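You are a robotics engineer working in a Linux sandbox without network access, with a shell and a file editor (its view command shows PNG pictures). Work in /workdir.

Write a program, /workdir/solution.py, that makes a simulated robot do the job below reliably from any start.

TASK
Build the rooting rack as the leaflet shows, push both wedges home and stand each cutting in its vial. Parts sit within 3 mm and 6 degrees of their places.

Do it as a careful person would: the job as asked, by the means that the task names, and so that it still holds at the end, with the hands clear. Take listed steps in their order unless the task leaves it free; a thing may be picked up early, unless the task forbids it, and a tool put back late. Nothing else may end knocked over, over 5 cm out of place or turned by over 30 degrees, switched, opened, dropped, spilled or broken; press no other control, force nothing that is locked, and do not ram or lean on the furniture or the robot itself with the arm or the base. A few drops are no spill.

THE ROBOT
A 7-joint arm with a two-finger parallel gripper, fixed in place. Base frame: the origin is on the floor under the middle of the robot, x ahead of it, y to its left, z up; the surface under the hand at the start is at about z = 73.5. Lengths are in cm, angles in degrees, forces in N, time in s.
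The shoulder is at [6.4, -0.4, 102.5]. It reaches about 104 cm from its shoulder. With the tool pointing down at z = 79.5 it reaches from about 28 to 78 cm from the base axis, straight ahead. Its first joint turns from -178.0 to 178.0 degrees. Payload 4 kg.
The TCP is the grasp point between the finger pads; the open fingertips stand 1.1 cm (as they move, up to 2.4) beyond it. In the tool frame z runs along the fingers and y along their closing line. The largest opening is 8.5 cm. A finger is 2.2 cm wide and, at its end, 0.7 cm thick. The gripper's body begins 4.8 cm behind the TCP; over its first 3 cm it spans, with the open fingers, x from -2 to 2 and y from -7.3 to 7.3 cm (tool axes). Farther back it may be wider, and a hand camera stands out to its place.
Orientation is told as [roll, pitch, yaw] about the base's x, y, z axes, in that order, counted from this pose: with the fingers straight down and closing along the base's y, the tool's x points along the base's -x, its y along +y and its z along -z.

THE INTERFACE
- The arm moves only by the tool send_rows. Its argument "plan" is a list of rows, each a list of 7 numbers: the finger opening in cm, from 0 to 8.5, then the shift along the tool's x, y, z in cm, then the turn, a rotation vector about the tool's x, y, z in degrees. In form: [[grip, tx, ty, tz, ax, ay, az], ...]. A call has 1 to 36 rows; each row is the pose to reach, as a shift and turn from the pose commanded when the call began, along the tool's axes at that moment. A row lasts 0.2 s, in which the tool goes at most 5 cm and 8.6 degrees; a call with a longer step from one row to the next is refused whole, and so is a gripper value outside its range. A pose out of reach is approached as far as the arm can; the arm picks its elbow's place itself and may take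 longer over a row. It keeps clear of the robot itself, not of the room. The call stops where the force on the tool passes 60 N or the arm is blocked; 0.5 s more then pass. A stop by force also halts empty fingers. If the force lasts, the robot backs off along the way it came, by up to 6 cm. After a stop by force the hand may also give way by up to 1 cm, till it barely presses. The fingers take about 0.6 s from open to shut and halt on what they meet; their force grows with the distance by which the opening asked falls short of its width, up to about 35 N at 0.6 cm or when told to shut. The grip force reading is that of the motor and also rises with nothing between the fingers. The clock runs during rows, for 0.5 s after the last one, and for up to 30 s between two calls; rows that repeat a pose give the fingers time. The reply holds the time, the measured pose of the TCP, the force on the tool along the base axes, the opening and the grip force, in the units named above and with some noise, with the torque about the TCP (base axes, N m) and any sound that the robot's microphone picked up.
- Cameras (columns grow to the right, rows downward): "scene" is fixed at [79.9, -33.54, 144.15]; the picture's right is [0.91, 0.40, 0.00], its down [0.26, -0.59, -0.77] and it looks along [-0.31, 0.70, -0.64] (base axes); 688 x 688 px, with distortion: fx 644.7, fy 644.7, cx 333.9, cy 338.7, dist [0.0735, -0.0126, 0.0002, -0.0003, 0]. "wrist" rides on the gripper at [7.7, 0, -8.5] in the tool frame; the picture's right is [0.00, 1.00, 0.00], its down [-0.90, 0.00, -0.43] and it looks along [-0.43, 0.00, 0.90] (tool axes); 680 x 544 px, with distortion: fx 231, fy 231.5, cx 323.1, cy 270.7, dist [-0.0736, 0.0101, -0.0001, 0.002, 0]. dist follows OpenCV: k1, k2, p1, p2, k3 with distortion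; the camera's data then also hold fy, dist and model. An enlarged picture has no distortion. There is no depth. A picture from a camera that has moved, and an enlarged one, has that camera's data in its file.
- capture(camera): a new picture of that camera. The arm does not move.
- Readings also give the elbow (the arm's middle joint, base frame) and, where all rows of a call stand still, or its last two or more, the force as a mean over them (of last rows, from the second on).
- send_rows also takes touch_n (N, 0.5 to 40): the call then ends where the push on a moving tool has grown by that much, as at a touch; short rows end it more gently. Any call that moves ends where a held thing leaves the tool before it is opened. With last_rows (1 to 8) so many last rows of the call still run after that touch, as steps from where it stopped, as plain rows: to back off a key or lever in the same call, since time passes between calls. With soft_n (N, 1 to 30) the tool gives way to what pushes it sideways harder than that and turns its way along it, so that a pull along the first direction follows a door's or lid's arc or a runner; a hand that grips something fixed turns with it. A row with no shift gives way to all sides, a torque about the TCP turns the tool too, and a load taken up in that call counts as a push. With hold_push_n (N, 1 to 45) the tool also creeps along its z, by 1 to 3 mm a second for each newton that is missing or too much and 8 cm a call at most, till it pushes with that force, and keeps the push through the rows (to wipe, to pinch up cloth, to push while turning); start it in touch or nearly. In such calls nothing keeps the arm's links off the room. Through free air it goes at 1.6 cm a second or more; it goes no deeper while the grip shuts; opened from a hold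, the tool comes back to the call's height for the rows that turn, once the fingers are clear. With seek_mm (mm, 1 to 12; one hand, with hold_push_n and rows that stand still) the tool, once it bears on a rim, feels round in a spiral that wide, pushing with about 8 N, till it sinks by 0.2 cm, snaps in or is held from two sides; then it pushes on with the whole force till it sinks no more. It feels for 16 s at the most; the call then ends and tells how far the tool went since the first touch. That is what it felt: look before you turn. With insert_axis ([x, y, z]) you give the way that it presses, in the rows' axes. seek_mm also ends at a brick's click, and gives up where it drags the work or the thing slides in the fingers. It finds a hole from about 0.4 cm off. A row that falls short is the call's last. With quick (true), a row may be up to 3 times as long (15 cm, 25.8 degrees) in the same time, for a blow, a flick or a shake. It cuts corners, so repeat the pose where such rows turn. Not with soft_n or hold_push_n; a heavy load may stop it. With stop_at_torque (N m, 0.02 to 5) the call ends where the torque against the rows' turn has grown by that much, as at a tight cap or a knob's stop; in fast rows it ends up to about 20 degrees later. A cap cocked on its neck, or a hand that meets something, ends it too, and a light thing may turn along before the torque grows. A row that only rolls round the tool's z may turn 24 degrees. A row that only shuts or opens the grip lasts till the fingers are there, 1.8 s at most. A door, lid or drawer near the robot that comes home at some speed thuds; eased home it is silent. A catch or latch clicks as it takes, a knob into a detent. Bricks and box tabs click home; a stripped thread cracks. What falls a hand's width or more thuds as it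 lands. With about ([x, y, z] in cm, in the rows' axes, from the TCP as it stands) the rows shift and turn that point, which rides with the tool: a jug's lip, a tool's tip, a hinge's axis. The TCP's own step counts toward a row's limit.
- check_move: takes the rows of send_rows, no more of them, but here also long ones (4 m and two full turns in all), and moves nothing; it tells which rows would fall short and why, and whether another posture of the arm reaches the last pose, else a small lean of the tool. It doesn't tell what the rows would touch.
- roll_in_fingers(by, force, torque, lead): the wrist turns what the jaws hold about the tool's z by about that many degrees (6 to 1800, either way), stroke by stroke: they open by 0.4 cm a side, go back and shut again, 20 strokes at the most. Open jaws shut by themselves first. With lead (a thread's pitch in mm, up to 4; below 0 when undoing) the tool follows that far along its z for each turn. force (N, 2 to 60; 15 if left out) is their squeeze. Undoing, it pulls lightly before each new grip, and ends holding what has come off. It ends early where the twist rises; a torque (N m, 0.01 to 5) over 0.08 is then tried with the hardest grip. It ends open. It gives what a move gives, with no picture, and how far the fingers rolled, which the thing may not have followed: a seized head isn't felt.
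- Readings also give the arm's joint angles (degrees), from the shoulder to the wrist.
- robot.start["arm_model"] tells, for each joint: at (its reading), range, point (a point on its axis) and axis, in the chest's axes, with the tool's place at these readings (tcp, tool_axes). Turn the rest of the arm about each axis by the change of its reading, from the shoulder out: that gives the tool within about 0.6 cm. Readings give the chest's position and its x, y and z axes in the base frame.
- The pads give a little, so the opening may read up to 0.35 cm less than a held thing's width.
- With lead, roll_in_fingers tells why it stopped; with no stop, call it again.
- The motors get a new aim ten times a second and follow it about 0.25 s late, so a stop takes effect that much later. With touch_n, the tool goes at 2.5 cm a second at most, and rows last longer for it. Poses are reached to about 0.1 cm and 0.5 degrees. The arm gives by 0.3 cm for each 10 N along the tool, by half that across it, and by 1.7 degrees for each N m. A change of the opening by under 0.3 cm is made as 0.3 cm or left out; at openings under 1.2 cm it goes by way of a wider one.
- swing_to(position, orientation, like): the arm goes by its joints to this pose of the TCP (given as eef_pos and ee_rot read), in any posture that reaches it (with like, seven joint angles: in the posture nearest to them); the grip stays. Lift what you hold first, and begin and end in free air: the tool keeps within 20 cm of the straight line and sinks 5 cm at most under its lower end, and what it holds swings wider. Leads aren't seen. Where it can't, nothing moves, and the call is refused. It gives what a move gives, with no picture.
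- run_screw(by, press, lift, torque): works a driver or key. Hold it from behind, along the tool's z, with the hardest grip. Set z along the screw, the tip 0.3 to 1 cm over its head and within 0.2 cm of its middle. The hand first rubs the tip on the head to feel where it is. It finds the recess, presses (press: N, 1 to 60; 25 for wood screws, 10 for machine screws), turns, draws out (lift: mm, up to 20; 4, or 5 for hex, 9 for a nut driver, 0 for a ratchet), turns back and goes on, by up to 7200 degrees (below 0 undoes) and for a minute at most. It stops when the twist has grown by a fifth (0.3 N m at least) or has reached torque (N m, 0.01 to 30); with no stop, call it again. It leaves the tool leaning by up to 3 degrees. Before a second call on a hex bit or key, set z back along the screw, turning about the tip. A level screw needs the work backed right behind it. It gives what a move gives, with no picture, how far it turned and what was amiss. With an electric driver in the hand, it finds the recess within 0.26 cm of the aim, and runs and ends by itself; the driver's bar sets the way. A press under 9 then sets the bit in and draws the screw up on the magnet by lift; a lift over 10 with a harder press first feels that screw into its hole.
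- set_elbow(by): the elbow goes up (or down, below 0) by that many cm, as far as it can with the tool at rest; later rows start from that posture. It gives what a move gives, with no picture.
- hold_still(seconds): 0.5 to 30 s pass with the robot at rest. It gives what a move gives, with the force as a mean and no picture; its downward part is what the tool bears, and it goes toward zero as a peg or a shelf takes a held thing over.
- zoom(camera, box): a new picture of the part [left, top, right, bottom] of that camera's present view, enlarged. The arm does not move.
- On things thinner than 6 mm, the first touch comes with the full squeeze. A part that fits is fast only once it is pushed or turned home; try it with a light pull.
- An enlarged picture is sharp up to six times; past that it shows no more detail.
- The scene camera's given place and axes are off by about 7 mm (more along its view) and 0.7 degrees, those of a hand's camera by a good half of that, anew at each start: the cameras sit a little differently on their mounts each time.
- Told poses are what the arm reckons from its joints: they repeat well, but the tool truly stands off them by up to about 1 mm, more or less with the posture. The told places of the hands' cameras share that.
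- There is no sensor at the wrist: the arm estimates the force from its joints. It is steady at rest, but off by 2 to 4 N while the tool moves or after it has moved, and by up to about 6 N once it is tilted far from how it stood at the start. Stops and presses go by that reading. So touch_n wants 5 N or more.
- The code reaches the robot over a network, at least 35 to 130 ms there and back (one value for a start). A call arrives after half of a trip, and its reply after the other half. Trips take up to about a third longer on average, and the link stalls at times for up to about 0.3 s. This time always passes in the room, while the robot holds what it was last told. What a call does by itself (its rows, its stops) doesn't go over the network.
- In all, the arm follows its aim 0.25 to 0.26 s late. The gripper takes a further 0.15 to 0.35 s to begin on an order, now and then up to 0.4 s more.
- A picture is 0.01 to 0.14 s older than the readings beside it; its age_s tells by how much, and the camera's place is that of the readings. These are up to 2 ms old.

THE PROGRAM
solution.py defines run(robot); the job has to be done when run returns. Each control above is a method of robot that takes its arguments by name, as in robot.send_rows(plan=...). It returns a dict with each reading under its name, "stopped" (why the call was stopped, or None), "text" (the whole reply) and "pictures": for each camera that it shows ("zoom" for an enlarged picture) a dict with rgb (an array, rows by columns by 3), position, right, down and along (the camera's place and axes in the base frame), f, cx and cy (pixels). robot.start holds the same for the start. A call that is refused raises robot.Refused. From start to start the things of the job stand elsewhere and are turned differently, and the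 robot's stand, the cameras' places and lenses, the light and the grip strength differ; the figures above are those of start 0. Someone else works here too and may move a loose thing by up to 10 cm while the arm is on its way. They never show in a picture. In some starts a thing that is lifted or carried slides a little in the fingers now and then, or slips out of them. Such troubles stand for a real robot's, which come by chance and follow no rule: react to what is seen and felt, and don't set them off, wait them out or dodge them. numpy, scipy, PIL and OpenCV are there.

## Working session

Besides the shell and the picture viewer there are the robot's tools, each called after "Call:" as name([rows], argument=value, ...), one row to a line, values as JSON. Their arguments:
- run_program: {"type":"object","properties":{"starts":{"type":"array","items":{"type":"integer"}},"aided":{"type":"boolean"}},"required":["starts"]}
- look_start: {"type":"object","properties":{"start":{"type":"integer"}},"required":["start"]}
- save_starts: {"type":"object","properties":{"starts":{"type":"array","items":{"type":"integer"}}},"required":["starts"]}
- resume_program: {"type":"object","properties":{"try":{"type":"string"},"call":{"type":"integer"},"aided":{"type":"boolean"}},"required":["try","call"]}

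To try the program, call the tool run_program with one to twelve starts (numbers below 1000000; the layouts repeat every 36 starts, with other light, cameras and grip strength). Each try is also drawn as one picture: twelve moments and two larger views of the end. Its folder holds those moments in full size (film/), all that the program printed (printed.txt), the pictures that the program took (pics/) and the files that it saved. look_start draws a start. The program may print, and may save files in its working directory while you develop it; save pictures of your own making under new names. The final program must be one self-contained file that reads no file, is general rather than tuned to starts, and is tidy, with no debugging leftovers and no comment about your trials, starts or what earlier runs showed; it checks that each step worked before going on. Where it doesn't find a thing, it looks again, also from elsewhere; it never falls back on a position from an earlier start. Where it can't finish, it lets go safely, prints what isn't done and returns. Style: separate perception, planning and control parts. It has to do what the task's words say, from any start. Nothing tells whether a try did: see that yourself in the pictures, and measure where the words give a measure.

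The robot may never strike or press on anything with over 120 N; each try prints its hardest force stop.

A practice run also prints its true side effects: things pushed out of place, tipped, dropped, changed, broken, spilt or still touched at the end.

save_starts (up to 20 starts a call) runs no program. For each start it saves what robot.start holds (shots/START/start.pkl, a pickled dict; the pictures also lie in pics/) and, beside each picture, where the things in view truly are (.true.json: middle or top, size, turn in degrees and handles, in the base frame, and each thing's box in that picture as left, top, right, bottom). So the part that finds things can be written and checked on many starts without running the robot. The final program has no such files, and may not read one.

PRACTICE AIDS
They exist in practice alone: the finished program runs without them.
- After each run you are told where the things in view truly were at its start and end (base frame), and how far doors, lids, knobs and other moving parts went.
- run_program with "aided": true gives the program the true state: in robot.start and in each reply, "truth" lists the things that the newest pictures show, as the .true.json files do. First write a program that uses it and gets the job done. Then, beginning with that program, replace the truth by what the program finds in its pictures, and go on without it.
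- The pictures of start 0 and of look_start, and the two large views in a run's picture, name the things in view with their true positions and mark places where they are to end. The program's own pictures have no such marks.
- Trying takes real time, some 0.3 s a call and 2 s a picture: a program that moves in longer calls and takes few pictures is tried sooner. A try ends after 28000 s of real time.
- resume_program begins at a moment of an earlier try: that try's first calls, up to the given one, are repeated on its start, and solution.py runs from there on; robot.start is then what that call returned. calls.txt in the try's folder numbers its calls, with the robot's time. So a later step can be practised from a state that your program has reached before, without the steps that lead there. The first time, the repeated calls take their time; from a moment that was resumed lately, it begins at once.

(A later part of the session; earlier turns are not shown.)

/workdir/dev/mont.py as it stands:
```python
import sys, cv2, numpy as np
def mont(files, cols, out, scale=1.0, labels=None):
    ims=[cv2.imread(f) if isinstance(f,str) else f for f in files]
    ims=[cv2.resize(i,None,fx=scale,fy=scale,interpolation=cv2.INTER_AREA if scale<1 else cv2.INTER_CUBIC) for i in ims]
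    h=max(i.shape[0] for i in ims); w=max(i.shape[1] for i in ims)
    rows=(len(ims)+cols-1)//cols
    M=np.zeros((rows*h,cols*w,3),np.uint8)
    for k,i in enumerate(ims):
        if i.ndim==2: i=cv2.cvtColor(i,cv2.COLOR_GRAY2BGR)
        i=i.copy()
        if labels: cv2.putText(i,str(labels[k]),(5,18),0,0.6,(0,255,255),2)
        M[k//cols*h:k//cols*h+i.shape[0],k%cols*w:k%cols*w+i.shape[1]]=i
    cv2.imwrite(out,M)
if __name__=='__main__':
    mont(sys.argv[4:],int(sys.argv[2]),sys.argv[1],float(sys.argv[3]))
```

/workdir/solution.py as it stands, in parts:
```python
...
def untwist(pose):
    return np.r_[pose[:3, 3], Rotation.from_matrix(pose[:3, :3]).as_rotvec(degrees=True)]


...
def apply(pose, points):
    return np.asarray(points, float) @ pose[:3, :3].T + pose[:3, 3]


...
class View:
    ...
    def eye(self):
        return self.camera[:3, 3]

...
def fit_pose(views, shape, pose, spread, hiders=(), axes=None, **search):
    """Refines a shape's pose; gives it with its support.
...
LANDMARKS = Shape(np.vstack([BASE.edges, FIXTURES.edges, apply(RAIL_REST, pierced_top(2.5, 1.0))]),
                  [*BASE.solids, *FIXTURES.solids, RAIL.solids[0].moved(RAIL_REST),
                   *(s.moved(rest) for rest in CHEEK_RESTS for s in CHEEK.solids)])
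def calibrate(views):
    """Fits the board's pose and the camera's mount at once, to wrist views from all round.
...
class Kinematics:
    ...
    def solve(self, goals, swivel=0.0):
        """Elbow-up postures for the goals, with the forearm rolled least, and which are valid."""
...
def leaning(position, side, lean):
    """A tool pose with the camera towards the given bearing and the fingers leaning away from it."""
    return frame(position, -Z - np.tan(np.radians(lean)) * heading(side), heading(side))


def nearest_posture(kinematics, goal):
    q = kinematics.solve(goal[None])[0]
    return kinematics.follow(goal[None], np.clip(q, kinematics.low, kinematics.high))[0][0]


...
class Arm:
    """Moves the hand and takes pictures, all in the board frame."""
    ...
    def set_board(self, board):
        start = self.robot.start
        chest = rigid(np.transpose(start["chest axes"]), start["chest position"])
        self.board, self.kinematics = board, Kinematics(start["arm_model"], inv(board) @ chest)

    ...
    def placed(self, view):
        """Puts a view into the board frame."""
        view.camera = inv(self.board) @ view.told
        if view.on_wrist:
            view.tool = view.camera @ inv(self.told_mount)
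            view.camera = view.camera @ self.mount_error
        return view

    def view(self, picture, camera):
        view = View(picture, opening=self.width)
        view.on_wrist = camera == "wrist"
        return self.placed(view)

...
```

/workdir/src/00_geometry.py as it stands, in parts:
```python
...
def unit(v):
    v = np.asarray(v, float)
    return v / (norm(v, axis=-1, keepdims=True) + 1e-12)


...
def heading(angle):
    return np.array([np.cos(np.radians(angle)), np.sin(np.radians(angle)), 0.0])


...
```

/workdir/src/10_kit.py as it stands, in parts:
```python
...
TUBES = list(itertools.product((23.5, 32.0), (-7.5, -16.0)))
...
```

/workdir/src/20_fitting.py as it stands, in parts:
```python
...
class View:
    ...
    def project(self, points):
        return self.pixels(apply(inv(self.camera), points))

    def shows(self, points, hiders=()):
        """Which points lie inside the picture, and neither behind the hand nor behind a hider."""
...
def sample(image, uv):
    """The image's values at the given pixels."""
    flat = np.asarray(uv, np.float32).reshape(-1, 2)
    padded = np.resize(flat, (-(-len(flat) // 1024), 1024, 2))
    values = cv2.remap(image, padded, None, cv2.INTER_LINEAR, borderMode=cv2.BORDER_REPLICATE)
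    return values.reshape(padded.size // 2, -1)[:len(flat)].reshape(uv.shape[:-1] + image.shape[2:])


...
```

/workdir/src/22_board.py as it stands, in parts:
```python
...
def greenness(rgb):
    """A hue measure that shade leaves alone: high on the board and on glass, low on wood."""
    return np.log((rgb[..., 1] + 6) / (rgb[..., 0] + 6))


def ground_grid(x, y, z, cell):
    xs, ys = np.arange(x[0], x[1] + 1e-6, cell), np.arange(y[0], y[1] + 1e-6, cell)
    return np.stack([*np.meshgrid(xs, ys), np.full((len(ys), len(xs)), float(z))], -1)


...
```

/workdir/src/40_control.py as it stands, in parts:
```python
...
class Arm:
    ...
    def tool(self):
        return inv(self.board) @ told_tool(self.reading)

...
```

Call:
run_program(starts=[1,2,3,5,6,8,12,14,15,19,22,24], aided=true)

```text
start 1: the program ran to its end; ended at 43 s after 17 calls; force stops 0; side effects: none; picture: runs/009_start1/film.png
truly, at the start (base frame, cm): side cheek middle [54.6, 6.0, 79.6], turned -90.0 degrees; locking wedge middle [51.6, 18.6, 75.4], turned -178.0 degrees; side cheek middle [54.7, -39.0, 79.6], turned -90.0 degrees; locking wedge middle [56.2, -42.7, 75.4], turned -164.0 degrees; top rail middle [35.7, -16.5, 76.1], turned -90.0 degrees; rooting vial middle [31.1, 11.1, 79.9], turned -141.0 degrees; tradescantia cutting middle [34.7, -45.6, 75.7], turned 115.0 degrees; rooting vial middle [45.4, 23.7, 79.9], turned 136.0 degrees; pothos cutting middle [39.1, -58.0, 75.7], turned 22.0 degrees; rooting vial middle [69.1, 13.8, 74.9], turned 89.0 degrees; coleus cutting middle [46.9, -55.7, 75.8], turned -86.0 degrees; rooting vial middle [42.4, -17.2, 79.9], turned -109.0 degrees; philodendron cutting middle [50.2, -48.3, 75.8], turned -1.0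 degrees; slate sign middle [55.6, 17.0, 76.8], turned -90.0 degrees; work board middle [45.9, -16.5, 76.6], turned -90.0 degrees
truly, at the end (base frame, cm): side cheek middle [54.6, 6.0, 79.6], turned -90.0 degrees; locking wedge middle [51.6, 18.6, 75.4], turned -178.0 degrees; side cheek middle [54.7, -39.0, 79.6], turned -90.0 degrees; locking wedge middle [56.2, -42.7, 75.4], turned -164.0 degrees; top rail middle [35.7, -16.5, 76.1], turned -90.0 degrees; rooting vial middle [31.1, 11.1, 79.9], turned -141.0 degrees; tradescantia cutting middle [34.7, -45.6, 75.7], turned 115.0 degrees; rooting vial middle [45.4, 23.7, 79.9], turned 136.0 degrees; pothos cutting middle [39.1, -58.0, 75.7], turned 22.0 degrees; rooting vial middle [69.1, 13.8, 74.9], turned 89.0 degrees; coleus cutting middle [46.9, -55.7, 75.8], turned -86.0 degrees; rooting vial middle [42.4, -17.2, 79.9], turned -109.0 degrees; philodendron cutting middle [50.2, -48.3, 75.8], turned -1.0 degrees; slate sign middle [55.6, 17.0, 76.8], turned -90.0 degrees; work board middle [45.9, -16.5, 76.6], turned -90.0 degrees; rooting rack base middle [53.2, -16.5, 75.4], turned -90.0 degrees
[(0.0, 1), (0.0, 2), (0.0, 0), (0.1, 0), (7.0, 3), (0.0, 0), (0.0, 1), (0.0, 0)] 43.3 38

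start 2: the program ran to its end; ended at 39 s after 19 calls; force stops 0; side effects: none; picture: runs/009_start2/film.png
truly, at the start (base frame, cm): side cheek middle [34.4, 57.0, 79.6], turned -45.0 degrees; locking wedge middle [18.3, 59.3, 75.4], turned -137.0 degrees; side cheek middle [66.2, 25.2, 79.6], turned -45.0 degrees; locking wedge middle [63.2, 37.2, 75.4], turned 144.0 degrees; top rail middle [36.9, 27.7, 76.1], turned -45.0 degrees; rooting vial middle [28.2, 46.5, 79.9], turned 73.0 degrees; tradescantia cutting middle [74.9, 28.0, 75.0], turned -61.0 degrees; rooting vial middle [24.9, 60.8, 79.9], turned -147.0 degrees; pothos cutting middle [71.8, 3.6, 75.8], turned 10.0 degrees; rooting vial middle [23.1, 51.2, 79.9], turned 95.0 degrees; coleus cutting middle [66.0, 0.9, 75.8], turned -9.0 degrees; rooting vial middle [12.2, 56.9, 79.9], turned 148.0 degrees; philodendron cutting middle [58.0, -0.1, 75.6], turned -55.0 degrees; slate sign middle [27.3, 65.5, 76.8], turned -45.0 degrees
truly, at the end (base frame, cm): side cheek middle [34.4, 57.0, 79.6], turned -45.0 degrees; locking wedge middle [18.3, 59.3, 75.4], turned -137.0 degrees; side cheek middle [66.2, 25.2, 79.6], turned -45.0 degrees; locking wedge middle [63.2, 37.2, 75.4], turned 144.0 degrees; top rail middle [36.9, 27.7, 76.1], turned -45.0 degrees; rooting vial middle [28.2, 46.5, 79.9], turned 73.0 degrees; tradescantia cutting middle [74.9, 28.0, 75.0], turned -61.0 degrees; rooting vial middle [24.9, 60.8, 79.9], turned -147.0 degrees; pothos cutting middle [71.8, 3.6, 75.8], turned 10.0 degrees; rooting vial middle [23.1, 51.2, 79.9], turned 95.0 degrees; coleus cutting middle [66.0, 0.9, 75.8], turned -9.0 degrees; rooting vial middle [12.2, 56.9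, 79.9], turned 148.0 degrees; philodendron cutting middle [58.0, -0.1, 75.6], turned -55.0 degrees; slate sign middle [27.3, 65.5, 76.8], turned -45.0 degrees; rooting rack base middle [49.2, 40.1, 75.4], turned -45.0 degrees; work board middle [44.1, 34.9, 76.6], turned -45.0 degrees
[(0.1, 0), (0.1, 1), (0.0, 0), (0.0, 0), (0.1, 9), (0.1, 1), (0.0, 1), (0.0, 0)] 38.9 39

start 3: the program ran to its end; ended at 38 s after 19 calls; force stops 0; side effects: none; picture: runs/009_start3/film.png
truly, at the start (base frame, cm): side cheek middle [41.5, 50.0, 79.6], turned -45.0 degrees; locking wedge middle [15.0, 45.2, 75.4], turned -64.0 degrees; side cheek middle [73.3, 18.1, 79.6], turned -45.0 degrees; locking wedge middle [77.9, -4.7, 75.4], turned -102.0 degrees; top rail middle [43.9, 20.6, 76.1], turned -45.0 degrees; rooting vial middle [31.1, 56.1, 79.9], turned -48.0 degrees; tradescantia cutting middle [59.3, -0.1, 75.8], turned -142.0 degrees; rooting vial middle [55.2, 45.0, 79.9], turned 7.0 degrees; pothos cutting middle [77.8, 9.2, 75.8], turned 86.0 degrees; rooting vial middle [38.5, 35.7, 79.9], turned 91.0 degrees; coleus cutting middle [56.7, 20.2, 75.8], turned 33.0 degrees; rooting vial middle [61.7, 39.0, 79.9], turned -46.0 degrees; philodendron cutting middle [69.0, -7.4, 75.8], turned 42.0 degrees; slate sign middle [34.4, 58.4, 76.8], turned -45.0 degrees
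truly, at the end (base frame, cm): side cheek middle [41.5, 50.0, 79.6], turned -45.0 degrees; locking wedge middle [15.0, 45.2, 75.4], turned -64.0 degrees; side cheek middle [73.3, 18.1, 79.6], turned -45.0 degrees; locking wedge middle [77.9, -4.7, 75.4], turned -102.0 degrees; top rail middle [43.9, 20.6, 76.1], turned -45.0 degrees; rooting vial middle [31.1, 56.1, 79.9], turned -48.0 degrees; tradescantia cutting middle [59.3, -0.1, 75.8], turned -142.0 degrees; rooting vial middle [55.2, 45.0, 79.9], turned 7.0 degrees; pothos cutting middle [77.8, 9.2, 75.8], turned 86.0 degrees; rooting vial middle [38.5, 35.7, 79.9], turned 91.0 degrees; coleus cutting middle [56.7, 20.2, 75.8], turned 33.0 degrees; rooting vial middle [61.7, 39.0, 79.9], turned -46.0 degrees; philodendron cutting middle [69.0, -7.4, 75.8], turned 42.0 degrees; slate sign middle [34.4, 58.4, 76.8], turned -45.0 degrees; work board middle [51.2, 27.9, 76.6], turned -45.0 degrees; rooting rack base middle [56.3, 33.0, 75.4], turned -45.0 degrees
[(0.0, 0), (0.0, 1), (0.0, 1), (0.0, 1), (0.1, 1), (0.0, 1), (0.0, 2), (0.1, 0)] 37.6 34

start 5: the program ran to its end; ended at 36 s after 19 calls; force stops 0; side effects: none; picture: runs/009_start5/film.png
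truly, at the start (base frame, cm): side cheek middle [34.4, 64.1, 79.6], turned -45.0 degrees; locking wedge middle [40.6, 42.4, 75.4], turned -122.0 degrees; side cheek middle [66.2, 32.3, 79.6], turned -45.0 degrees; locking wedge middle [65.0, 7.0, 75.4], turned -45.0 degrees; top rail middle [36.9, 34.8, 76.1], turned -45.0 degrees; rooting vial middle [30.0, 51.2, 79.9], turned 56.0 degrees; tradescantia cutting middle [73.1, 29.9, 75.8], turned -74.0 degrees; rooting vial middle [24.6, 55.2, 79.9], turned 135.0 degrees; pothos cutting middle [43.9, 37.8, 75.8], turned 81.0 degrees; rooting vial middle [18.7, 45.4, 79.9], turned 170.0 degrees; coleus cutting middle [50.0, 15.6, 75.8], turned 69.0 degrees; rooting vial middle [19.3, 77.1, 79.9], turned 31.0 degrees; philodendron cutting middle [76.0, 17.8, 75.8], turned 134.0 degrees; slate sign middle [27.3, 72.6, 76.8], turned -45.0 degrees; work board middle [44.1, 42.0, 76.6], turned -45.0 degrees
truly, at the end (base frame, cm): side cheek middle [34.4, 64.1, 79.6], turned -45.0 degrees; locking wedge middle [40.6, 42.4, 75.4], turned -122.0 degrees; side cheek middle [66.2, 32.3, 79.6], turned -45.0 degrees; locking wedge middle [65.0, 7.0, 75.4], turned -45.0 degrees; top rail middle [36.9, 34.8, 76.1], turned -45.0 degrees; rooting vial middle [30.0, 51.2, 79.9], turned 56.0 degrees; tradescantia cutting middle [73.1, 29.9, 75.8], turned -74.0 degrees; rooting vial middle [24.6, 55.2, 79.9], turned 135.0 degrees; pothos cutting middle [43.9, 37.8, 75.8], turned 81.0 degrees; rooting vial middle [18.7, 45.4, 79.9], turned 170.0 degrees; coleus cutting middle [50.0, 15.6, 75.8], turned 69.0 degrees; rooting vial middle [19.3, 77.1, 79.9], turned 31.0 degrees; philodendron cutting middle [76.0, 17.8, 75.8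], turned 134.0 degrees; slate sign middle [27.3, 72.6, 76.8], turned -45.0 degrees; work board middle [44.1, 42.0, 76.6], turned -45.0 degrees; rooting rack base middle [49.3, 47.1, 75.4], turned -45.0 degrees
[(0.1, 0), (0.1, 2), (0.1, 0), (0.1, 0), (0.1, 6), (0.0, 1), (0.1, 1), (0.1, 0)] 36.1 44

start 6: the program ran to its end; ended at 42 s after 17 calls; force stops 0; side effects: none; picture: runs/009_start6/film.png
truly, at the start (base frame, cm): side cheek middle [27.3, 50.0, 79.6], turned -45.0 degrees; locking wedge middle [24.6, 66.0, 74.1], turned -44.0 degrees; side cheek middle [59.1, 18.1, 79.6], turned -45.0 degrees; locking wedge middle [49.4, 11.2, 75.4], turned -102.0 degrees; top rail middle [29.8, 20.6, 76.1], turned -45.0 degrees; rooting vial middle [38.1, 25.5, 79.9], turned 130.0 degrees; tradescantia cutting middle [62.0, 2.4, 75.8], turned 135.0 degrees; rooting vial middle [27.3, 33.0, 79.9], turned -179.0 degrees; pothos cutting middle [59.5, -9.7, 75.7], turned 42.0 degrees; rooting vial middle [48.2, 38.1, 79.9], turned 32.0 degrees; coleus cutting middle [44.0, 2.7, 75.8], turned -100.0 degrees; rooting vial middle [41.1, 45.3, 79.9], turned 158.0 degrees; philodendron cutting middle [57.9, 8.4, 75.8], turned -63.0 degrees; slate sign middle [20.3, 58.4, 76.8], turned -45.0 degrees
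truly, at the end (base frame, cm): side cheek middle [27.3, 50.0, 79.6], turned -45.0 degrees; locking wedge middle [24.6, 66.0, 74.1], turned -44.0 degrees; side cheek middle [59.1, 18.1, 79.6], turned -45.0 degrees; locking wedge middle [49.4, 11.2, 75.4], turned -102.0 degrees; top rail middle [29.8, 20.6, 76.1], turned -45.0 degrees; rooting vial middle [38.1, 25.5, 79.9], turned 130.0 degrees; tradescantia cutting middle [62.0, 2.4, 75.8], turned 135.0 degrees; rooting vial middle [27.3, 33.0, 79.9], turned -179.0 degrees; pothos cutting middle [59.5, -9.7, 75.7], turned 42.0 degrees; rooting vial middle [48.2, 38.1, 79.9], turned 32.0 degrees; coleus cutting middle [44.0, 2.7, 75.8], turned -100.0 degrees; rooting vial middle [41.1, 45.3, 79.9], turned 158.0 degrees; philodendron cutting middle [57.9, 8.4, 75.8], turned -63.0 degrees; slate sign middle [20.3, 58.4, 76.8], turned -45.0 degrees; work board middle [37.1, 27.9, 76.6], turned -45.0 degrees; rooting rack base middle [42.2, 33.0, 75.4], turned -45.0 degrees
[(0.0, 2), (0.1, 0), (0.1, 0), (0.1, 3), (19.6, 5), (0.0, 2), (0.0, 1), (0.0, 1)] 42.1 30

start 8: the program ran to its end; ended at 36 s after 19 calls; force stops 0; side effects: none; picture: runs/009_start8/film.png
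truly, at the start (base frame, cm): side cheek middle [34.4, 57.0, 79.6], turned -45.0 degrees; locking wedge middle [19.1, 67.5, 75.4], turned -67.0 degrees; side cheek middle [66.2, 25.2, 79.6], turned -45.0 degrees; locking wedge middle [60.1, 38.9, 75.4], turned 136.0 degrees; top rail middle [36.9, 27.7, 76.1], turned -45.0 degrees; rooting vial middle [38.4, 38.4, 79.9], turned -109.0 degrees; tradescantia cutting middle [72.1, 29.7, 75.7], turned -141.0 degrees; rooting vial middle [23.9, 51.9, 79.9], turned 102.0 degrees; pothos cutting middle [61.0, 23.8, 76.1], turned 27.0 degrees; rooting vial middle [42.1, 30.7, 79.9], turned -12.0 degrees; coleus cutting middle [74.1, 19.6, 75.8], turned -115.0 degrees; rooting vial middle [16.0, 59.8, 79.9], turned 180.0 degrees; philodendron cutting middle [74.1, 8.7, 75.8], turned 119.0 degrees; slate sign middle [27.3, 65.5, 76.8], turned -45.0 degrees; work board middle [44.1, 34.9, 76.6], turned -45.0 degrees; rooting rack base middle [49.3, 40.1, 75.4], turned -45.0 degrees
truly, at the end (base frame, cm): side cheek middle [34.4, 57.0, 79.6], turned -45.0 degrees; locking wedge middle [19.1, 67.5, 75.4], turned -67.0 degrees; side cheek middle [66.2, 25.2, 79.6], turned -45.0 degrees; locking wedge middle [60.1, 38.9, 75.4], turned 136.0 degrees; top rail middle [36.9, 27.7, 76.1], turned -45.0 degrees; rooting vial middle [38.4, 38.4, 79.9], turned -109.0 degrees; tradescantia cutting middle [72.1, 29.7, 75.7], turned -141.0 degrees; rooting vial middle [23.9, 51.9, 79.9], turned 102.0 degrees; pothos cutting middle [61.0, 23.8, 76.1], turned 27.0 degrees; rooting vial middle [42.1, 30.7, 79.9], turned -12.0 degrees; coleus cutting middle [74.1, 19.6, 75.8], turned -115.0 degrees; rooting vial middle [16.0, 59.8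, 79.9], turned 180.0 degrees; philodendron cutting middle [74.1, 8.7, 75.8], turned 119.0 degrees; slate sign middle [27.3, 65.5, 76.8], turned -45.0 degrees; work board middle [44.1, 34.9, 76.6], turned -45.0 degrees; rooting rack base middle [49.3, 40.1, 75.4], turned -45.0 degrees
[(0.0, 0), (0.0, 2), (0.1, 0), (0.5, 1), (0.0, 4), (0.1, 1), (0.0, 0), (0.1, 0)] 35.7 39

start 12: the program ran to its end; ended at 35 s after 19 calls; force stops 0; side effects: none; picture: runs/009_start12/film.png
truly, at the start (base frame, cm): side cheek middle [34.4, 64.1, 79.6], turned -45.0 degrees; locking wedge middle [22.9, 57.4, 75.4], turned 108.0 degrees; side cheek middle [66.2, 32.3, 79.6], turned -45.0 degrees; locking wedge middle [60.4, 29.5, 75.4], turned 79.0 degrees; top rail middle [36.9, 34.8, 76.1], turned -45.0 degrees; rooting vial middle [25.6, 52.3, 79.9], turned 51.0 degrees; tradescantia cutting middle [64.0, 7.7, 75.8], turned -39.0 degrees; rooting vial middle [17.4, 68.4, 79.9], turned 109.0 degrees; pothos cutting middle [59.6, 16.7, 75.8], turned 143.0 degrees; rooting vial middle [39.3, 67.9, 79.9], turned -133.0 degrees; coleus cutting middle [67.9, 26.0, 75.8], turned 82.0 degrees; rooting vial middle [26.9, 66.8, 79.9], turned -70.0 degrees; philodendron cutting middle [74.0, 18.9, 75.8], turned -135.0 degrees; slate sign middle [27.3, 72.6, 76.8], turned -45.0 degrees; work board middle [44.1, 42.0, 76.6], turned -45.0 degrees; rooting rack base middle [49.3, 47.1, 75.4], turned -45.0 degrees
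truly, at the end (base frame, cm): side cheek middle [34.4, 64.1, 79.6], turned -45.0 degrees; locking wedge middle [22.9, 57.4, 75.4], turned 108.0 degrees; side cheek middle [66.2, 32.3, 79.6], turned -45.0 degrees; locking wedge middle [60.4, 29.5, 75.4], turned 79.0 degrees; top rail middle [36.9, 34.8, 76.1], turned -45.0 degrees; rooting vial middle [25.6, 52.3, 79.9], turned 51.0 degrees; tradescantia cutting middle [64.0, 7.7, 75.8], turned -39.0 degrees; rooting vial middle [17.4, 68.4, 79.9], turned 109.0 degrees; pothos cutting middle [59.6, 16.7, 75.8], turned 143.0 degrees; rooting vial middle [39.3, 67.9, 79.9], turned -133.0 degrees; coleus cutting middle [67.9, 26.0, 75.8], turned 82.0 degrees; rooting vial middle [26.9, 66.8, 79.9], turned -70.0 degrees; philodendron cutting middle [74.0, 18.9, 75.8], turned -135.0 degrees; slate sign middle [27.3, 72.6, 76.8], turned -45.0 degrees; work board middle [44.1, 42.0, 76.6], turned -45.0 degrees; rooting rack base middle [49.3, 47.1, 75.4], turned -45.0 degrees
[(0.1, 0), (0.1, 0), (0.0, 0), (0.1, 1), (0.2, 3), (0.1, 0), (0.1, 0), (0.0, 0)] 35.1 37

start 14: the program ran to its end; ended at 36 s after 17 calls; force stops 0; side effects: none; picture: runs/009_start14/film.png
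truly, at the start (base frame, cm): side cheek middle [30.9, 53.5, 79.6], turned -45.0 degrees; locking wedge middle [14.9, 58.0, 75.4], turned -17.0 degrees; side cheek middle [62.7, 21.7, 79.6], turned -45.0 degrees; locking wedge middle [40.2, 25.7, 75.4], turned 103.0 degrees; top rail middle [33.3, 24.1, 76.1], turned -45.0 degrees; rooting vial middle [29.6, 62.7, 79.9], turned 34.0 degrees; tradescantia cutting middle [72.7, 9.2, 75.8], turned 120.0 degrees; rooting vial middle [34.9, 58.7, 79.9], turned -12.0 degrees; pothos cutting middle [24.5, 25.0, 75.8], turned -132.0 degrees; rooting vial middle [6.9, 47.9, 79.9], turned 126.0 degrees; coleus cutting middle [49.3, 19.3, 75.8], turned 16.0 degrees; rooting vial middle [16.8, 46.0, 79.9], turned 18.0 degrees; philodendron cutting middle [47.4, 5.6, 75.8], turned -104.0 degrees; slate sign middle [23.8, 62.0, 76.8], turned -45.0 degrees; work board middle [40.6, 31.4, 76.6], turned -45.0 degrees; rooting rack base middle [45.7, 36.5, 75.4], turned -45.0 degrees
truly, at the end (base frame, cm): side cheek middle [30.9, 53.5, 79.6], turned -45.0 degrees; locking wedge middle [14.9, 58.0, 75.4], turned -17.0 degrees; side cheek middle [62.7, 21.7, 79.6], turned -45.0 degrees; locking wedge middle [40.2, 25.7, 75.4], turned 103.0 degrees; top rail middle [33.3, 24.1, 76.1], turned -45.0 degrees; rooting vial middle [29.6, 62.7, 79.9], turned 34.0 degrees; tradescantia cutting middle [72.7, 9.2, 75.8], turned 120.0 degrees; rooting vial middle [34.9, 58.7, 79.9], turned -12.0 degrees; pothos cutting middle [24.5, 25.0, 75.8], turned -132.0 degrees; rooting vial middle [6.9, 47.9, 79.9], turned 126.0 degrees; coleus cutting middle [49.3, 19.3, 75.8], turned 16.0 degrees; rooting vial middle [16.8, 46.0, 79.9],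 turned 18.0 degrees; philodendron cutting middle [47.4, 5.6, 75.8], turned -104.0 degrees; slate sign middle [23.8, 62.0, 76.8], turned -45.0 degrees; work board middle [40.6, 31.4, 76.6], turned -45.0 degrees; rooting rack base middle [45.7, 36.5, 75.4], turned -45.0 degrees
[(0.0, 2), (0.0, 2), (0.0, 0), (9.5, 0), (0.0, 7), (0.1, 0), (0.1, 0), (0.1, 1)] 35.5 39

start 15: the program ran to its end; ended at 36 s after 17 calls; force stops 0; side effects: none; picture: runs/009_start15/film.png
truly, at the start (base frame, cm): side cheek middle [27.3, 57.0, 79.6], turned -45.0 degrees; locking wedge middle [7.0, 46.5, 75.4], turned 128.0 degrees; side cheek middle [59.2, 25.2, 79.6], turned -45.0 degrees; locking wedge middle [36.7, 34.5, 75.4], turned 93.0 degrees; top rail middle [29.8, 27.7, 76.1], turned -45.0 degrees; rooting vial middle [36.3, 68.7, 74.9], turned 137.0 degrees; tradescantia cutting middle [65.4, 29.0, 75.8], turned 34.0 degrees; rooting vial middle [8.1, 54.0, 79.9], turned -35.0 degrees; pothos cutting middle [49.2, 23.0, 76.1], turned -16.0 degrees; rooting vial middle [22.2, 47.0, 79.9], turned 87.0 degrees; coleus cutting middle [62.6, 1.6, 75.7], turned 30.0 degrees; rooting vial middle [0.5, 51.1, 79.9], turned 104.0 degrees; philodendron cutting middle [57.1, -3.0, 75.8], turned 150.0 degrees; slate sign middle [20.3, 65.5, 76.8], turned -45.0 degrees; work board middle [37.1, 34.9, 76.6], turned -45.0 degrees; rooting rack base middle [42.2, 40.1, 75.4], turned -45.0 degrees
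truly, at the end (base frame, cm): side cheek middle [27.3, 57.0, 79.6], turned -45.0 degrees; locking wedge middle [7.0, 46.5, 75.4], turned 128.0 degrees; side cheek middle [59.2, 25.2, 79.6], turned -45.0 degrees; locking wedge middle [36.7, 34.5, 75.4], turned 93.0 degrees; top rail middle [29.8, 27.7, 76.1], turned -45.0 degrees; rooting vial middle [36.3, 68.7, 74.9], turned 137.0 degrees; tradescantia cutting middle [65.4, 29.0, 75.8], turned 34.0 degrees; rooting vial middle [8.1, 54.0, 79.9], turned -35.0 degrees; pothos cutting middle [49.2, 23.0, 76.1], turned -16.0 degrees; rooting vial middle [22.2, 47.0, 79.9], turned 87.0 degrees; coleus cutting middle [62.6, 1.6, 75.7], turned 30.0 degrees; rooting vial middle [0.5, 51.1, 79.9], turned 104.0 degrees; philodendron cutting middle [57.1, -3.0, 75.8], turned 150.0 degrees; slate sign middle [20.3, 65.5, 76.8], turned -45.0 degrees; work board middle [37.1, 34.9, 76.6], turned -45.0 degrees; rooting rack base middle [42.2, 40.1, 75.4], turned -45.0 degrees
[(0.1, 0), (0.0, 1), (0.1, 0), (7.5, 0), (0.1, 3), (0.1, 0), (0.0, 0), (0.1, 0)] 35.5 29

start 19: the program ran to its end; ended at 35 s after 17 calls; force stops 0; side effects: none; picture: runs/009_start19/film.png
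truly, at the start (base frame, cm): side cheek middle [60.6, -37.9, 79.6], turned -135.0 degrees; locking wedge middle [61.2, -33.8, 75.4], turned -68.0 degrees; side cheek middle [28.7, -69.8, 79.6], turned -135.0 degrees; locking wedge middle [32.9, -48.2, 75.4], turned 32.0 degrees; top rail middle [31.2, -40.4, 76.1], turned -135.0 degrees; rooting vial middle [47.3, -18.3, 79.9], turned 71.0 degrees; tradescantia cutting middle [21.0, -79.4, 75.8], turned 166.0 degrees; rooting vial middle [49.1, -28.6, 79.9], turned -73.0 degrees; pothos cutting middle [43.2, -41.6, 75.8], turned 139.0 degrees; rooting vial middle [66.0, -16.3, 79.9], turned 20.0 degrees; coleus cutting middle [11.3, -67.8, 75.8], turned -43.0 degrees; rooting vial middle [55.9, -52.2, 79.9], turned 132.0 degrees; philodendron cutting middle [5.7, -63.7, 75.8], turned 155.0 degrees; slate sign middle [69.0, -30.9, 76.8], turned -135.0 degrees; work board middle [38.5, -47.7, 76.6], turned -135.0 degrees; rooting rack base middle [43.6, -52.8, 75.4], turned -135.0 degrees
truly, at the end (base frame, cm): side cheek middle [60.6, -37.9, 79.6], turned -135.0 degrees; locking wedge middle [61.2, -33.8, 75.4], turned -68.0 degrees; side cheek middle [28.7, -69.8, 79.6], turned -135.0 degrees; locking wedge middle [32.9, -48.2, 75.4], turned 32.0 degrees; top rail middle [31.2, -40.4, 76.1], turned -135.0 degrees; rooting vial middle [47.3, -18.3, 79.9], turned 71.0 degrees; tradescantia cutting middle [21.0, -79.4, 75.8], turned 166.0 degrees; rooting vial middle [49.1, -28.6, 79.9], turned -73.0 degrees; pothos cutting middle [43.2, -41.6, 75.8], turned 139.0 degrees; rooting vial middle [66.0, -16.3, 79.9], turned 20.0 degrees; coleus cutting middle [11.3, -67.8, 75.8], turned -43.0 degrees; philodendron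 cutting middle [5.7, -63.7, 75.8], turned 155.0 degrees; slate sign middle [69.0, -30.9, 76.8], turned -135.0 degrees; work board middle [38.5, -47.7, 76.6], turned -135.0 degrees; rooting rack base middle [43.6, -52.8, 75.4], turned -135.0 degrees; leaflet middle [53.7, -75.6, 86.8], turned -129.0 degrees
[(0.0, 3), (0.1, 2), (0.1, 0), (0.1, 0), (0.1, 1), (0.1, 0), (0.1, 1), (0.1, 1)] 34.9 26

start 22: the program ran to its end; ended at 35 s after 19 calls; force stops 0; side effects: none; picture: runs/009_start22/film.png
truly, at the start (base frame, cm): side cheek middle [34.4, 64.1, 79.6], turned -45.0 degrees; locking wedge middle [30.9, 60.3, 75.4], turned -48.0 degrees; side cheek middle [66.2, 32.3, 79.6], turned -45.0 degrees; locking wedge middle [41.8, 21.6, 75.4], turned 121.0 degrees; top rail middle [36.9, 34.8, 76.1], turned -45.0 degrees; rooting vial middle [10.0, 59.0, 79.9], turned -46.0 degrees; tradescantia cutting middle [71.4, 29.8, 75.8], turned -50.0 degrees; rooting vial middle [12.2, 64.9, 79.9], turned -58.0 degrees; pothos cutting middle [74.2, 21.2, 75.8], turned 153.0 degrees; rooting vial middle [31.9, 73.3, 79.9], turned -125.0 degrees; coleus cutting middle [45.2, 38.1, 75.8], turned 77.0 degrees; rooting vial middle [23.9, 69.2, 79.9], turned -128.0 degrees; philodendron cutting middle [67.0, 7.3, 75.8], turned -103.0 degrees; slate sign middle [27.3, 72.6, 76.8], turned -45.0 degrees; work board middle [44.1, 42.0, 76.6], turned -45.0 degrees; rooting rack base middle [49.3, 47.1, 75.4], turned -45.0 degrees
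truly, at the end (base frame, cm): side cheek middle [34.4, 64.1, 79.6], turned -45.0 degrees; locking wedge middle [30.9, 60.3, 75.4], turned -48.0 degrees; side cheek middle [66.2, 32.3, 79.6], turned -45.0 degrees; locking wedge middle [41.8, 21.6, 75.4], turned 121.0 degrees; top rail middle [36.9, 34.8, 76.1], turned -45.0 degrees; rooting vial middle [10.0, 59.0, 79.9], turned -46.0 degrees; tradescantia cutting middle [71.4, 29.8, 75.8], turned -50.0 degrees; rooting vial middle [12.2, 64.9, 79.9], turned -58.0 degrees; pothos cutting middle [74.2, 21.2, 75.8], turned 153.0 degrees; rooting vial middle [31.9, 73.3, 79.9], turned -125.0 degrees; coleus cutting middle [45.2, 38.1, 75.8], turned 77.0 degrees; rooting vial middle [23.9, 69.2, 79.9], turned -128.0 degrees; philodendron cutting middle [67.0, 7.3, 75.8], turned -103.0 degrees; slate sign middle [27.3, 72.6, 76.8], turned -45.0 degrees; work board middle [44.1, 42.0, 76.6], turned -45.0 degrees; rooting rack base middle [49.3, 47.1, 75.4], turned -45.0 degrees
[(0.1, 0), (0.1, 0), (0.1, 1), (0.0, 0), (0.1, 9), (0.1, 0), (0.0, 0), (0.0, 1)] 34.7 44

start 24: the program ran to its end; ended at 36 s after 17 calls; force stops 0; side effects: none; picture: runs/009_start24/film.png
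truly, at the start (base frame, cm): side cheek middle [34.4, 50.0, 79.6], turned -45.0 degrees; locking wedge middle [17.1, 55.5, 75.4], turned 12.0 degrees; side cheek middle [66.2, 18.1, 79.6], turned -45.0 degrees; locking wedge middle [30.9, 36.4, 75.4], turned -143.0 degrees; top rail middle [36.9, 20.6, 76.1], turned -45.0 degrees; rooting vial middle [12.5, 50.6, 79.9], turned 36.0 degrees; tradescantia cutting middle [52.8, 0.8, 75.8], turned 58.0 degrees; rooting vial middle [26.7, 51.2, 79.9], turned -111.0 degrees; pothos cutting middle [71.8, 9.9, 75.8], turned 68.0 degrees; rooting vial middle [35.1, 68.8, 74.9], turned -44.0 degrees; coleus cutting middle [56.9, 13.3, 75.9], turned 180.0 degrees; rooting vial middle [43.1, 26.1, 79.9], turned 174.0 degrees; philodendron cutting middle [62.1, -4.1, 75.8], turned 111.0 degrees; slate sign middle [27.3, 58.4, 76.8], turned -45.0 degrees; work board middle [44.1, 27.9, 76.6], turned -45.0 degrees; rooting rack base middle [49.3, 33.0, 75.4], turned -45.0 degrees
truly, at the end (base frame, cm): side cheek middle [34.4, 50.0, 79.6], turned -45.0 degrees; locking wedge middle [17.1, 55.5, 75.4], turned 12.0 degrees; side cheek middle [66.2, 18.1, 79.6], turned -45.0 degrees; locking wedge middle [30.9, 36.4, 75.4], turned -143.0 degrees; top rail middle [36.9, 20.6, 76.1], turned -45.0 degrees; rooting vial middle [12.5, 50.6, 79.9], turned 36.0 degrees; tradescantia cutting middle [52.8, 0.8, 75.8], turned 58.0 degrees; rooting vial middle [26.7, 51.2, 79.9], turned -111.0 degrees; pothos cutting middle [71.8, 9.9, 75.8], turned 68.0 degrees; rooting vial middle [35.1, 68.8, 74.9], turned -44.0 degrees; coleus cutting middle [56.9, 13.3, 75.9], turned 180.0 degrees; rooting vial middle [43.1, 26.1, 79.9], turned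 174.0 degrees; philodendron cutting middle [62.1, -4.1, 75.8], turned 111.0 degrees; slate sign middle [27.3, 58.4, 76.8], turned -45.0 degrees; work board middle [44.1, 27.9, 76.6], turned -45.0 degrees; rooting rack base middle [49.3, 33.0, 75.4], turned -45.0 degrees
[(0.1, 1), (0.1, 2), (0.0, 0), (8.9, 0), (0.1, 2), (0.1, 1), (0.0, 0), (0.1, 1)] 36.4 40
```

```bash
cd /workdir; cat > dev/common.py <<'EOF'
import sys, pickle, time, glob, numpy as np, cv2
sys.path.insert(0,'/workdir'); sys.path.insert(0,'/workdir/dev')
from solution import *
from mont import mont
np.set_printoptions(suppress=True,linewidth=170,precision=2)
class R: pass
def load(path,cal=True):
    d=pickle.load(open(path,'rb')); r=R(); r.start=d['start']; arm=Arm(r); arm.set_board(d['board'])
    views=[arm.view(p,'wrist') for p,_ in d['pics']]
    if cal:
        board,sup=fit_pose(views,LANDMARKS,np.eye(4),(1.2,1.2,0.4,0,0,1.2))
        arm.set_board(arm.board@board); [arm.placed(v) for v in views]
        b,m,sup=calibrate(views)
        arm.set_board(arm.board@b); arm.mount_error=arm.mount_error@m; [arm.placed(v) for v in views]
        d['sup']=sup
    return d,arm,views
def bgr(v): return cv2.cvtColor(np.clip(v.rgb,0,255).astype(np.uint8),cv2.COLOR_RGB2BGR)
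def truths(d,arm):
    out=[]; by=untwist(arm.board)[5]
    for t in d['truth']:
        p=apply(inv(arm.board),t['centre'])
        if not any(n==t['name'] and norm(p-q)<0.5 for n,q,_,_ in out): out.append((t['name'],p,(t['yaw']-by+180)%360-180,t['tilt']))
    return out
SURVEYS=['runs/008_start0/survey.pkl']+sorted(glob.glob('runs/009_*/survey.pkl'),key=lambda s:int(s.split('start')[1].split('/')[0]))
EOF
cat > /tmp/t.py <<'EOF'
from common import *
for s,pose in ((6,((0,-8,22),90,-10)),(14,((0,-5,22),90,-62))):
    d,arm,views=load(f'runs/009_start{s}/survey.pkl'); k=arm.kinematics
    G=leaning(*pose); print(k.solve(G[None]),k.low,k.high, nearest_posture(k,G))
print(d['start']['arm_model'])
for p in SURVEYS:
    d,arm,v=load(p); print(p,round(d['sup'],2),untwist(arm.board),untwist(arm.mount_error))
EOF
PYTHONPATH=dev python3 /tmp/t.py
```

```text
Traceback (most recent call last):
  File "/tmp/t.py", line 1, in <module>
    from common import *
  File "/workdir/dev/common.py", line 1, in <module>
    import sys, pickle, time, glob, numpy as np, cv2
ModuleNotFoundError: No module named 'cv2'
```

```bash
cd /workdir; echo $PYTHONPATH; cat > dev/py <<'EOF'
#!/bin/bash
cd /workdir; PYTHONPATH=/workdir/dev:$PYTHONPATH exec python3 "$@"
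EOF
chmod +x dev/py; dev/py /tmp/t.py
```

```text
(array([[ 41.19,  12.35,   0.  , 109.88,  -0.9 ,  47.8 ,   4.35]]), array([ True])) [-165. -118. -165.   14. -163. -111. -163.] [165. 118. 165. 139. 163. 111. 163.] [ 41.19  12.35   0.   109.88  -0.9   47.8    4.35]
(array([[ 38.78,  21.37,   0.  , 147.01,   7.19, -50.46,  -1.64]]), array([False])) [-165. -118. -165.   14. -163. -111. -163.] [165. 118. 165. 139. 163. 111. 163.] [ 38.78  20.04   0.   139.     7.29 -49.5   -1.8 ]
{'at': [6.41, 22.61, -33.02, 85.8, 12.47, 75.32, 139.43], 'range': [[-175.0, 175.0], [-126.0, 126.0], [-175.0, 175.0], [2.0, 145.0], [-175.0, 175.0], [-117.0, 117.0], [-175.0, 175.0]], 'point': [[6.0, 0.0, -12.84], [6.06, -0.53, 0.0], [14.17, -0.27, 19.42], [21.83, 1.13, 38.97], [36.76, 14.75, 33.82], [44.53, 21.43, 31.13], [44.5, 21.44, 14.38]], 'axis': [[0.0, 0.0, 1.0], [-0.1116, 0.9938, 0.0], [-0.3821, -0.0429, -0.9231], [-0.5935, 0.7771, 0.2096], [-0.7345, -0.6294, 0.2539], [-0.6505, 0.7595, 0.0008], [0.0009, -0.0003, 1.0]], 'slides': [False, False, False, False, False, False, False], 'tcp': [44.49, 21.45, 0.18], 'tool_axes': [[-1.0, -0.0003, 0.0009], [-0.0003, 1.0, 0.0003], [-0.0009, 0.0003, -1.0]]}
runs/008_start0/survey.pkl 0.93 [ 52.75  43.53  74.35   0.     0.   -44.99] [ 0.24  0.34  0.34 -0.38 -0.12 -0.43]
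runs/009_start1/survey.pkl 0.93 [ 53.15 -16.48  74.33   0.     0.   -89.98] [ 0.15 -0.05 -0.08 -0.11 -0.02 -0.27]
runs/009_start2/survey.pkl 0.91 [ 49.2   40.03  74.34   0.     0.   -45.01] [-0.06  0.1  -0.46  0.5   0.24  0.54]
runs/009_start3/survey.pkl 0.88 [ 56.33  32.96  74.33   0.     0.   -45.02] [-0.5   0.22  0.65  0.25  0.12  0.12]
runs/009_start5/survey.pkl 0.94 [ 49.27  47.09  74.33   0.     0.   -45.02] [ 0.44  0.    0.55 -0.1  -0.25  0.18]
runs/009_start6/survey.pkl 0.93 [ 42.15  33.01  74.35   0.     0.   -45.  ] [-0.26  0.4  -0.21  0.16 -0.02 -0.09]
runs/009_start8/survey.pkl 0.92 [ 49.22  40.08  74.31   0.     0.   -45.01] [ 0.07  0.18  0.34 -0.04  0.03 -0.28]
runs/009_start12/survey.pkl 0.93 [ 49.22  47.18  74.3    0.     0.   -44.93] [ 0.08  0.29  0.49  0.4  -0.03  0.24]
runs/009_start14/survey.pkl 0.9 [ 45.63  36.54  74.33   0.     0.   -44.95] [-0.28  0.02 -0.29 -0.26 -0.11 -0.01]
runs/009_start15/survey.pkl 0.92 [ 42.16  40.06  74.31   0.     0.   -45.03] [-0.48  0.23  0.22  0.04 -0.4  -0.06]
runs/009_start19/survey.pkl 0.92 [  43.61  -52.91   74.34   -0.     -0.   -135.01] [ 0.3   0.24 -0.55 -0.43 -0.21 -0.12]
runs/009_start22/survey.pkl 0.91 [ 49.2   47.18  74.41   0.     0.   -44.93] [ 0.   -0.27 -0.08 -0.16  0.33  0.12]
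runs/009_start24/survey.pkl 0.9 [ 49.25  32.96  74.29   0.     0.   -45.03] [-0.12 -0.28  0.05 -0.2  -0.29 -0.03]
```

```bash
cd /workdir; cat > /tmp/t.py <<'EOF'
from common import *
ims=[];lab=[]
for p in [SURVEYS[i] for i in (1,2,6,8)]:
    d,arm,views=load(p)
    for n,c,yaw,tilt in sorted(truths(d,arm),key=lambda t:t[0]):
        if 'cutting' in n or 'wedge' in n:
            best=max(views,key=lambda v:v.shows(c+np.array([[0,0,0],[4,0,0],[-4,0,0],[0,4,0],[0,-4,0.]])).sum()*100+100*unit(v.eye-c)[2]-norm(v.eye-c))
            g=ground_grid((c[0]-8,c[0]+8),(c[1]-8,c[1]+8),c[2],16/255)[::-1]
            ims.append(sample(best.rgb,best.project(g)).astype(np.uint8)[...,::-1]); lab.append(f'{n[:5]} {yaw:.0f} {tilt}')
mont(ims,6,'view/a.png',1,lab)
EOF
dev/py /tmp/t.py
```

```text
(no output)
```

View /workdir/view/a.png

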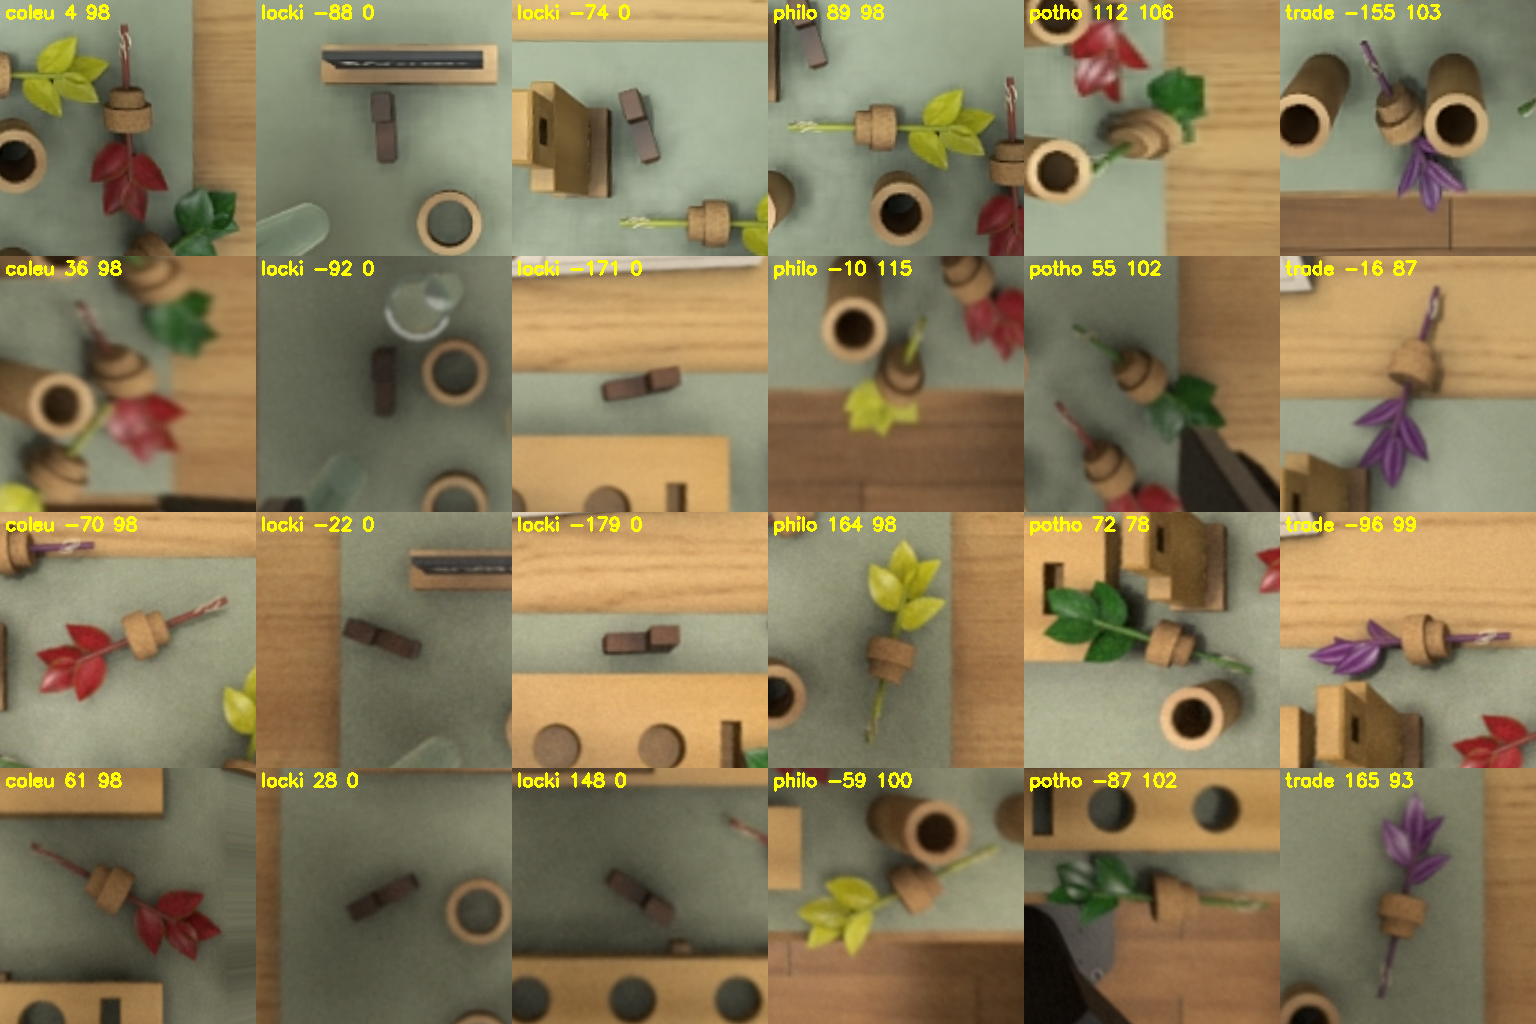

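```bash
cd /workdir; cat > /tmp/t.py <<'EOF'
from common import *
import collections
stats=collections.defaultdict(list); ims=[]
for i,p in enumerate(SURVEYS):
    d,arm,views=load(p)
    g=ground_grid((-42,42),(-22,8),0,1.0).reshape(-1,3)
    board=np.median(np.vstack([sample(v.rgb,v.project(g[v.shows(g,LANDMARKS.solids)])) for v in views]),0)
    def add(name,pts,hide=LANDMARKS.solids):
        for v in views:
            ok=v.shows(pts,hide)
            if ok.any():
                c=np.log((sample(v.rgb,v.project(pts[ok]))+4)/(board+4)); stats[name]+=list(np.c_[c[:,1]-c[:,0],c[:,2]-c[:,1],c.max(1)])
    print(board,end=' ')
    add('board',g[::7]); add('table',ground_grid((-42,-30),(10,12),-.9,1).reshape(-1,3)); add('base',np.array([[x,3,2.05] for x in range(-15,15,3)]))
    add('tube',np.array([[x,y,3.] for x,y in TUBES]),[]); add('cheek',np.array([[x,1.5,5.] for x in (-22.5,22.5)]),[]);add('slate',np.array([[-36.5,2.5,3.5]]),[])
    for n,c,yaw,tilt in truths(d,arm):
        if 'wedge' in n: add('wedge',np.array([c-1.3*heading(yaw),c+heading(yaw)-.5*Z]))
        if 'cutting' in n and 92<tilt<100:
            a=heading(yaw-90); add('cork',np.array([c-1*a+.2*Z]))
            add(n[:5],np.array([c+k*a-.5*Z+s*heading(yaw) for k,s in((3,1),(3,-1),(5,0))])); add(n[:5]+'stem',np.array([c-k*a+.14*k*Z for k in (3.6,4.2)]))
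        if 'vial' in n: add('vial%d'%tilt,np.array([c+k*(Z if tilt<45 else heading(yaw+90)) for k in(-3,0,3)]))
    if i in (1,3,12):
        for v in views:
            if v.tool[0,3]<-15: ims.append(np.clip(128+greenness(cv2.GaussianBlur(v.rgb,(0,0),.8))*400,0,255).astype(np.uint8)[:360])
print()
for k,v in stats.items(): print(f'{k:10s}',len(v),*[np.percentile(np.array(v)[:,j],(10,30,50,70,90)) for j in range(3)])
mont(ims,2,'view/a.png',1)
EOF
dev/py /tmp/t.py
```

```text
[134.76 135.96 111.98] [148.15 156.84 131.62] [135.22 137.74 113.35] [134.69 134.66 109.34] [153.63 154.62 133.14] [144.52 145.46 121.55] [144.31 143.   115.6 ] [164.96 178.62 153.27] [125.33 124.    98.16] [138.02 142.21 120.05] [139.88 140.97 116.23] [140.03 142.03 119.06] [196.59 190.57 153.1 ] 
board      16006 [-0.05  0.    0.01  0.01  0.02] [-0.04  0.    0.01  0.02  0.03] [-0.32 -0.09  0.02  0.09  0.17]
table      1980 [-0.26 -0.24 -0.24 -0.23 -0.16] [-0.26 -0.25 -0.23 -0.22 -0.18] [-0.03  0.18  0.23  0.27  0.32]
base       791 [-0.25 -0.25 -0.24 -0.23 -0.2 ] [-0.32 -0.3  -0.29 -0.26 -0.21] [0.31 0.38 0.41 0.44 0.47]
tube       219 [-0.33 -0.3  -0.27 -0.24 -0.15] [-0.31 -0.28 -0.25 -0.16 -0.09] [-1.32 -0.24 -0.16 -0.08  0.14]
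cheek      121 [-0.36 -0.33 -0.31 -0.3  -0.28] [-0.53 -0.48 -0.43 -0.41 -0.37] [-0.29 -0.18 -0.11 -0.04  0.04]
slate      63 [-0.08 -0.05 -0.03 -0.02 -0.01] [0.04 0.1  0.13 0.14 0.16] [-0.97 -0.77 -0.67 -0.6  -0.5 ]
wedge      237 [-0.35 -0.3  -0.28 -0.24 -0.19] [-0.16 -0.08 -0.04  0.    0.05] [-1.11 -0.71 -0.5  -0.37 -0.19]
vial0      636 [-0.03 -0.    0.05  0.1   0.14] [-0.12 -0.06 -0.03 -0.01  0.01] [-0.34 -0.24 -0.17 -0.13 -0.04]
cork       159 [-0.31 -0.29 -0.27 -0.26 -0.25] [-0.28 -0.24 -0.22 -0.21 -0.19] [-0.24 -0.03  0.07  0.16  0.25]
trade      130 [-0.5  -0.43 -0.34 -0.25 -0.13] [0.01 0.31 0.46 0.58 0.66] [-0.49 -0.22 -0.12 -0.    0.2 ]
tradestem  78 [-0.34 -0.27 -0.19 -0.11 -0.04] [0.   0.07 0.11 0.17 0.3 ] [-0.36 -0.25 -0.09  0.03  0.14]
vial90     51 [0.01 0.02 0.02 0.03 0.03] [-0.02 -0.    0.01  0.02  0.03] [-0.11 -0.04 -0.02  0.02  0.06]
potho      104 [0.19 0.36 0.44 0.5  0.59] [-0.79 -0.6  -0.49 -0.36 -0.19] [-0.62 -0.53 -0.44 -0.34 -0.15]
pothostem  64 [0.13 0.18 0.19 0.21 0.23] [-0.44 -0.39 -0.35 -0.31 -0.25] [-0.45 -0.31 -0.23 -0.16 -0.08]
coleu      147 [-1.3  -0.97 -0.79 -0.66 -0.35] [-0.07 -0.01  0.04  0.14  0.21] [-0.26 -0.09 -0.01  0.07  0.16]
coleustem  98 [-0.53 -0.47 -0.42 -0.36 -0.26] [-0.11 -0.04 -0.01  0.    0.02] [-0.43 -0.29 -0.23 -0.14 -0.05]
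philo      127 [-0.06 -0.04 -0.04 -0.03 -0.01] [-1.25 -0.96 -0.84 -0.64 -0.38] [-0.15  0.03  0.14  0.22  0.3 ]
philostem  84 [-0.09 -0.04 -0.01 -0.01  0.  ] [-0.57 -0.49 -0.44 -0.38 -0.31] [-0.16 -0.05  0.04  0.1   0.19]
```

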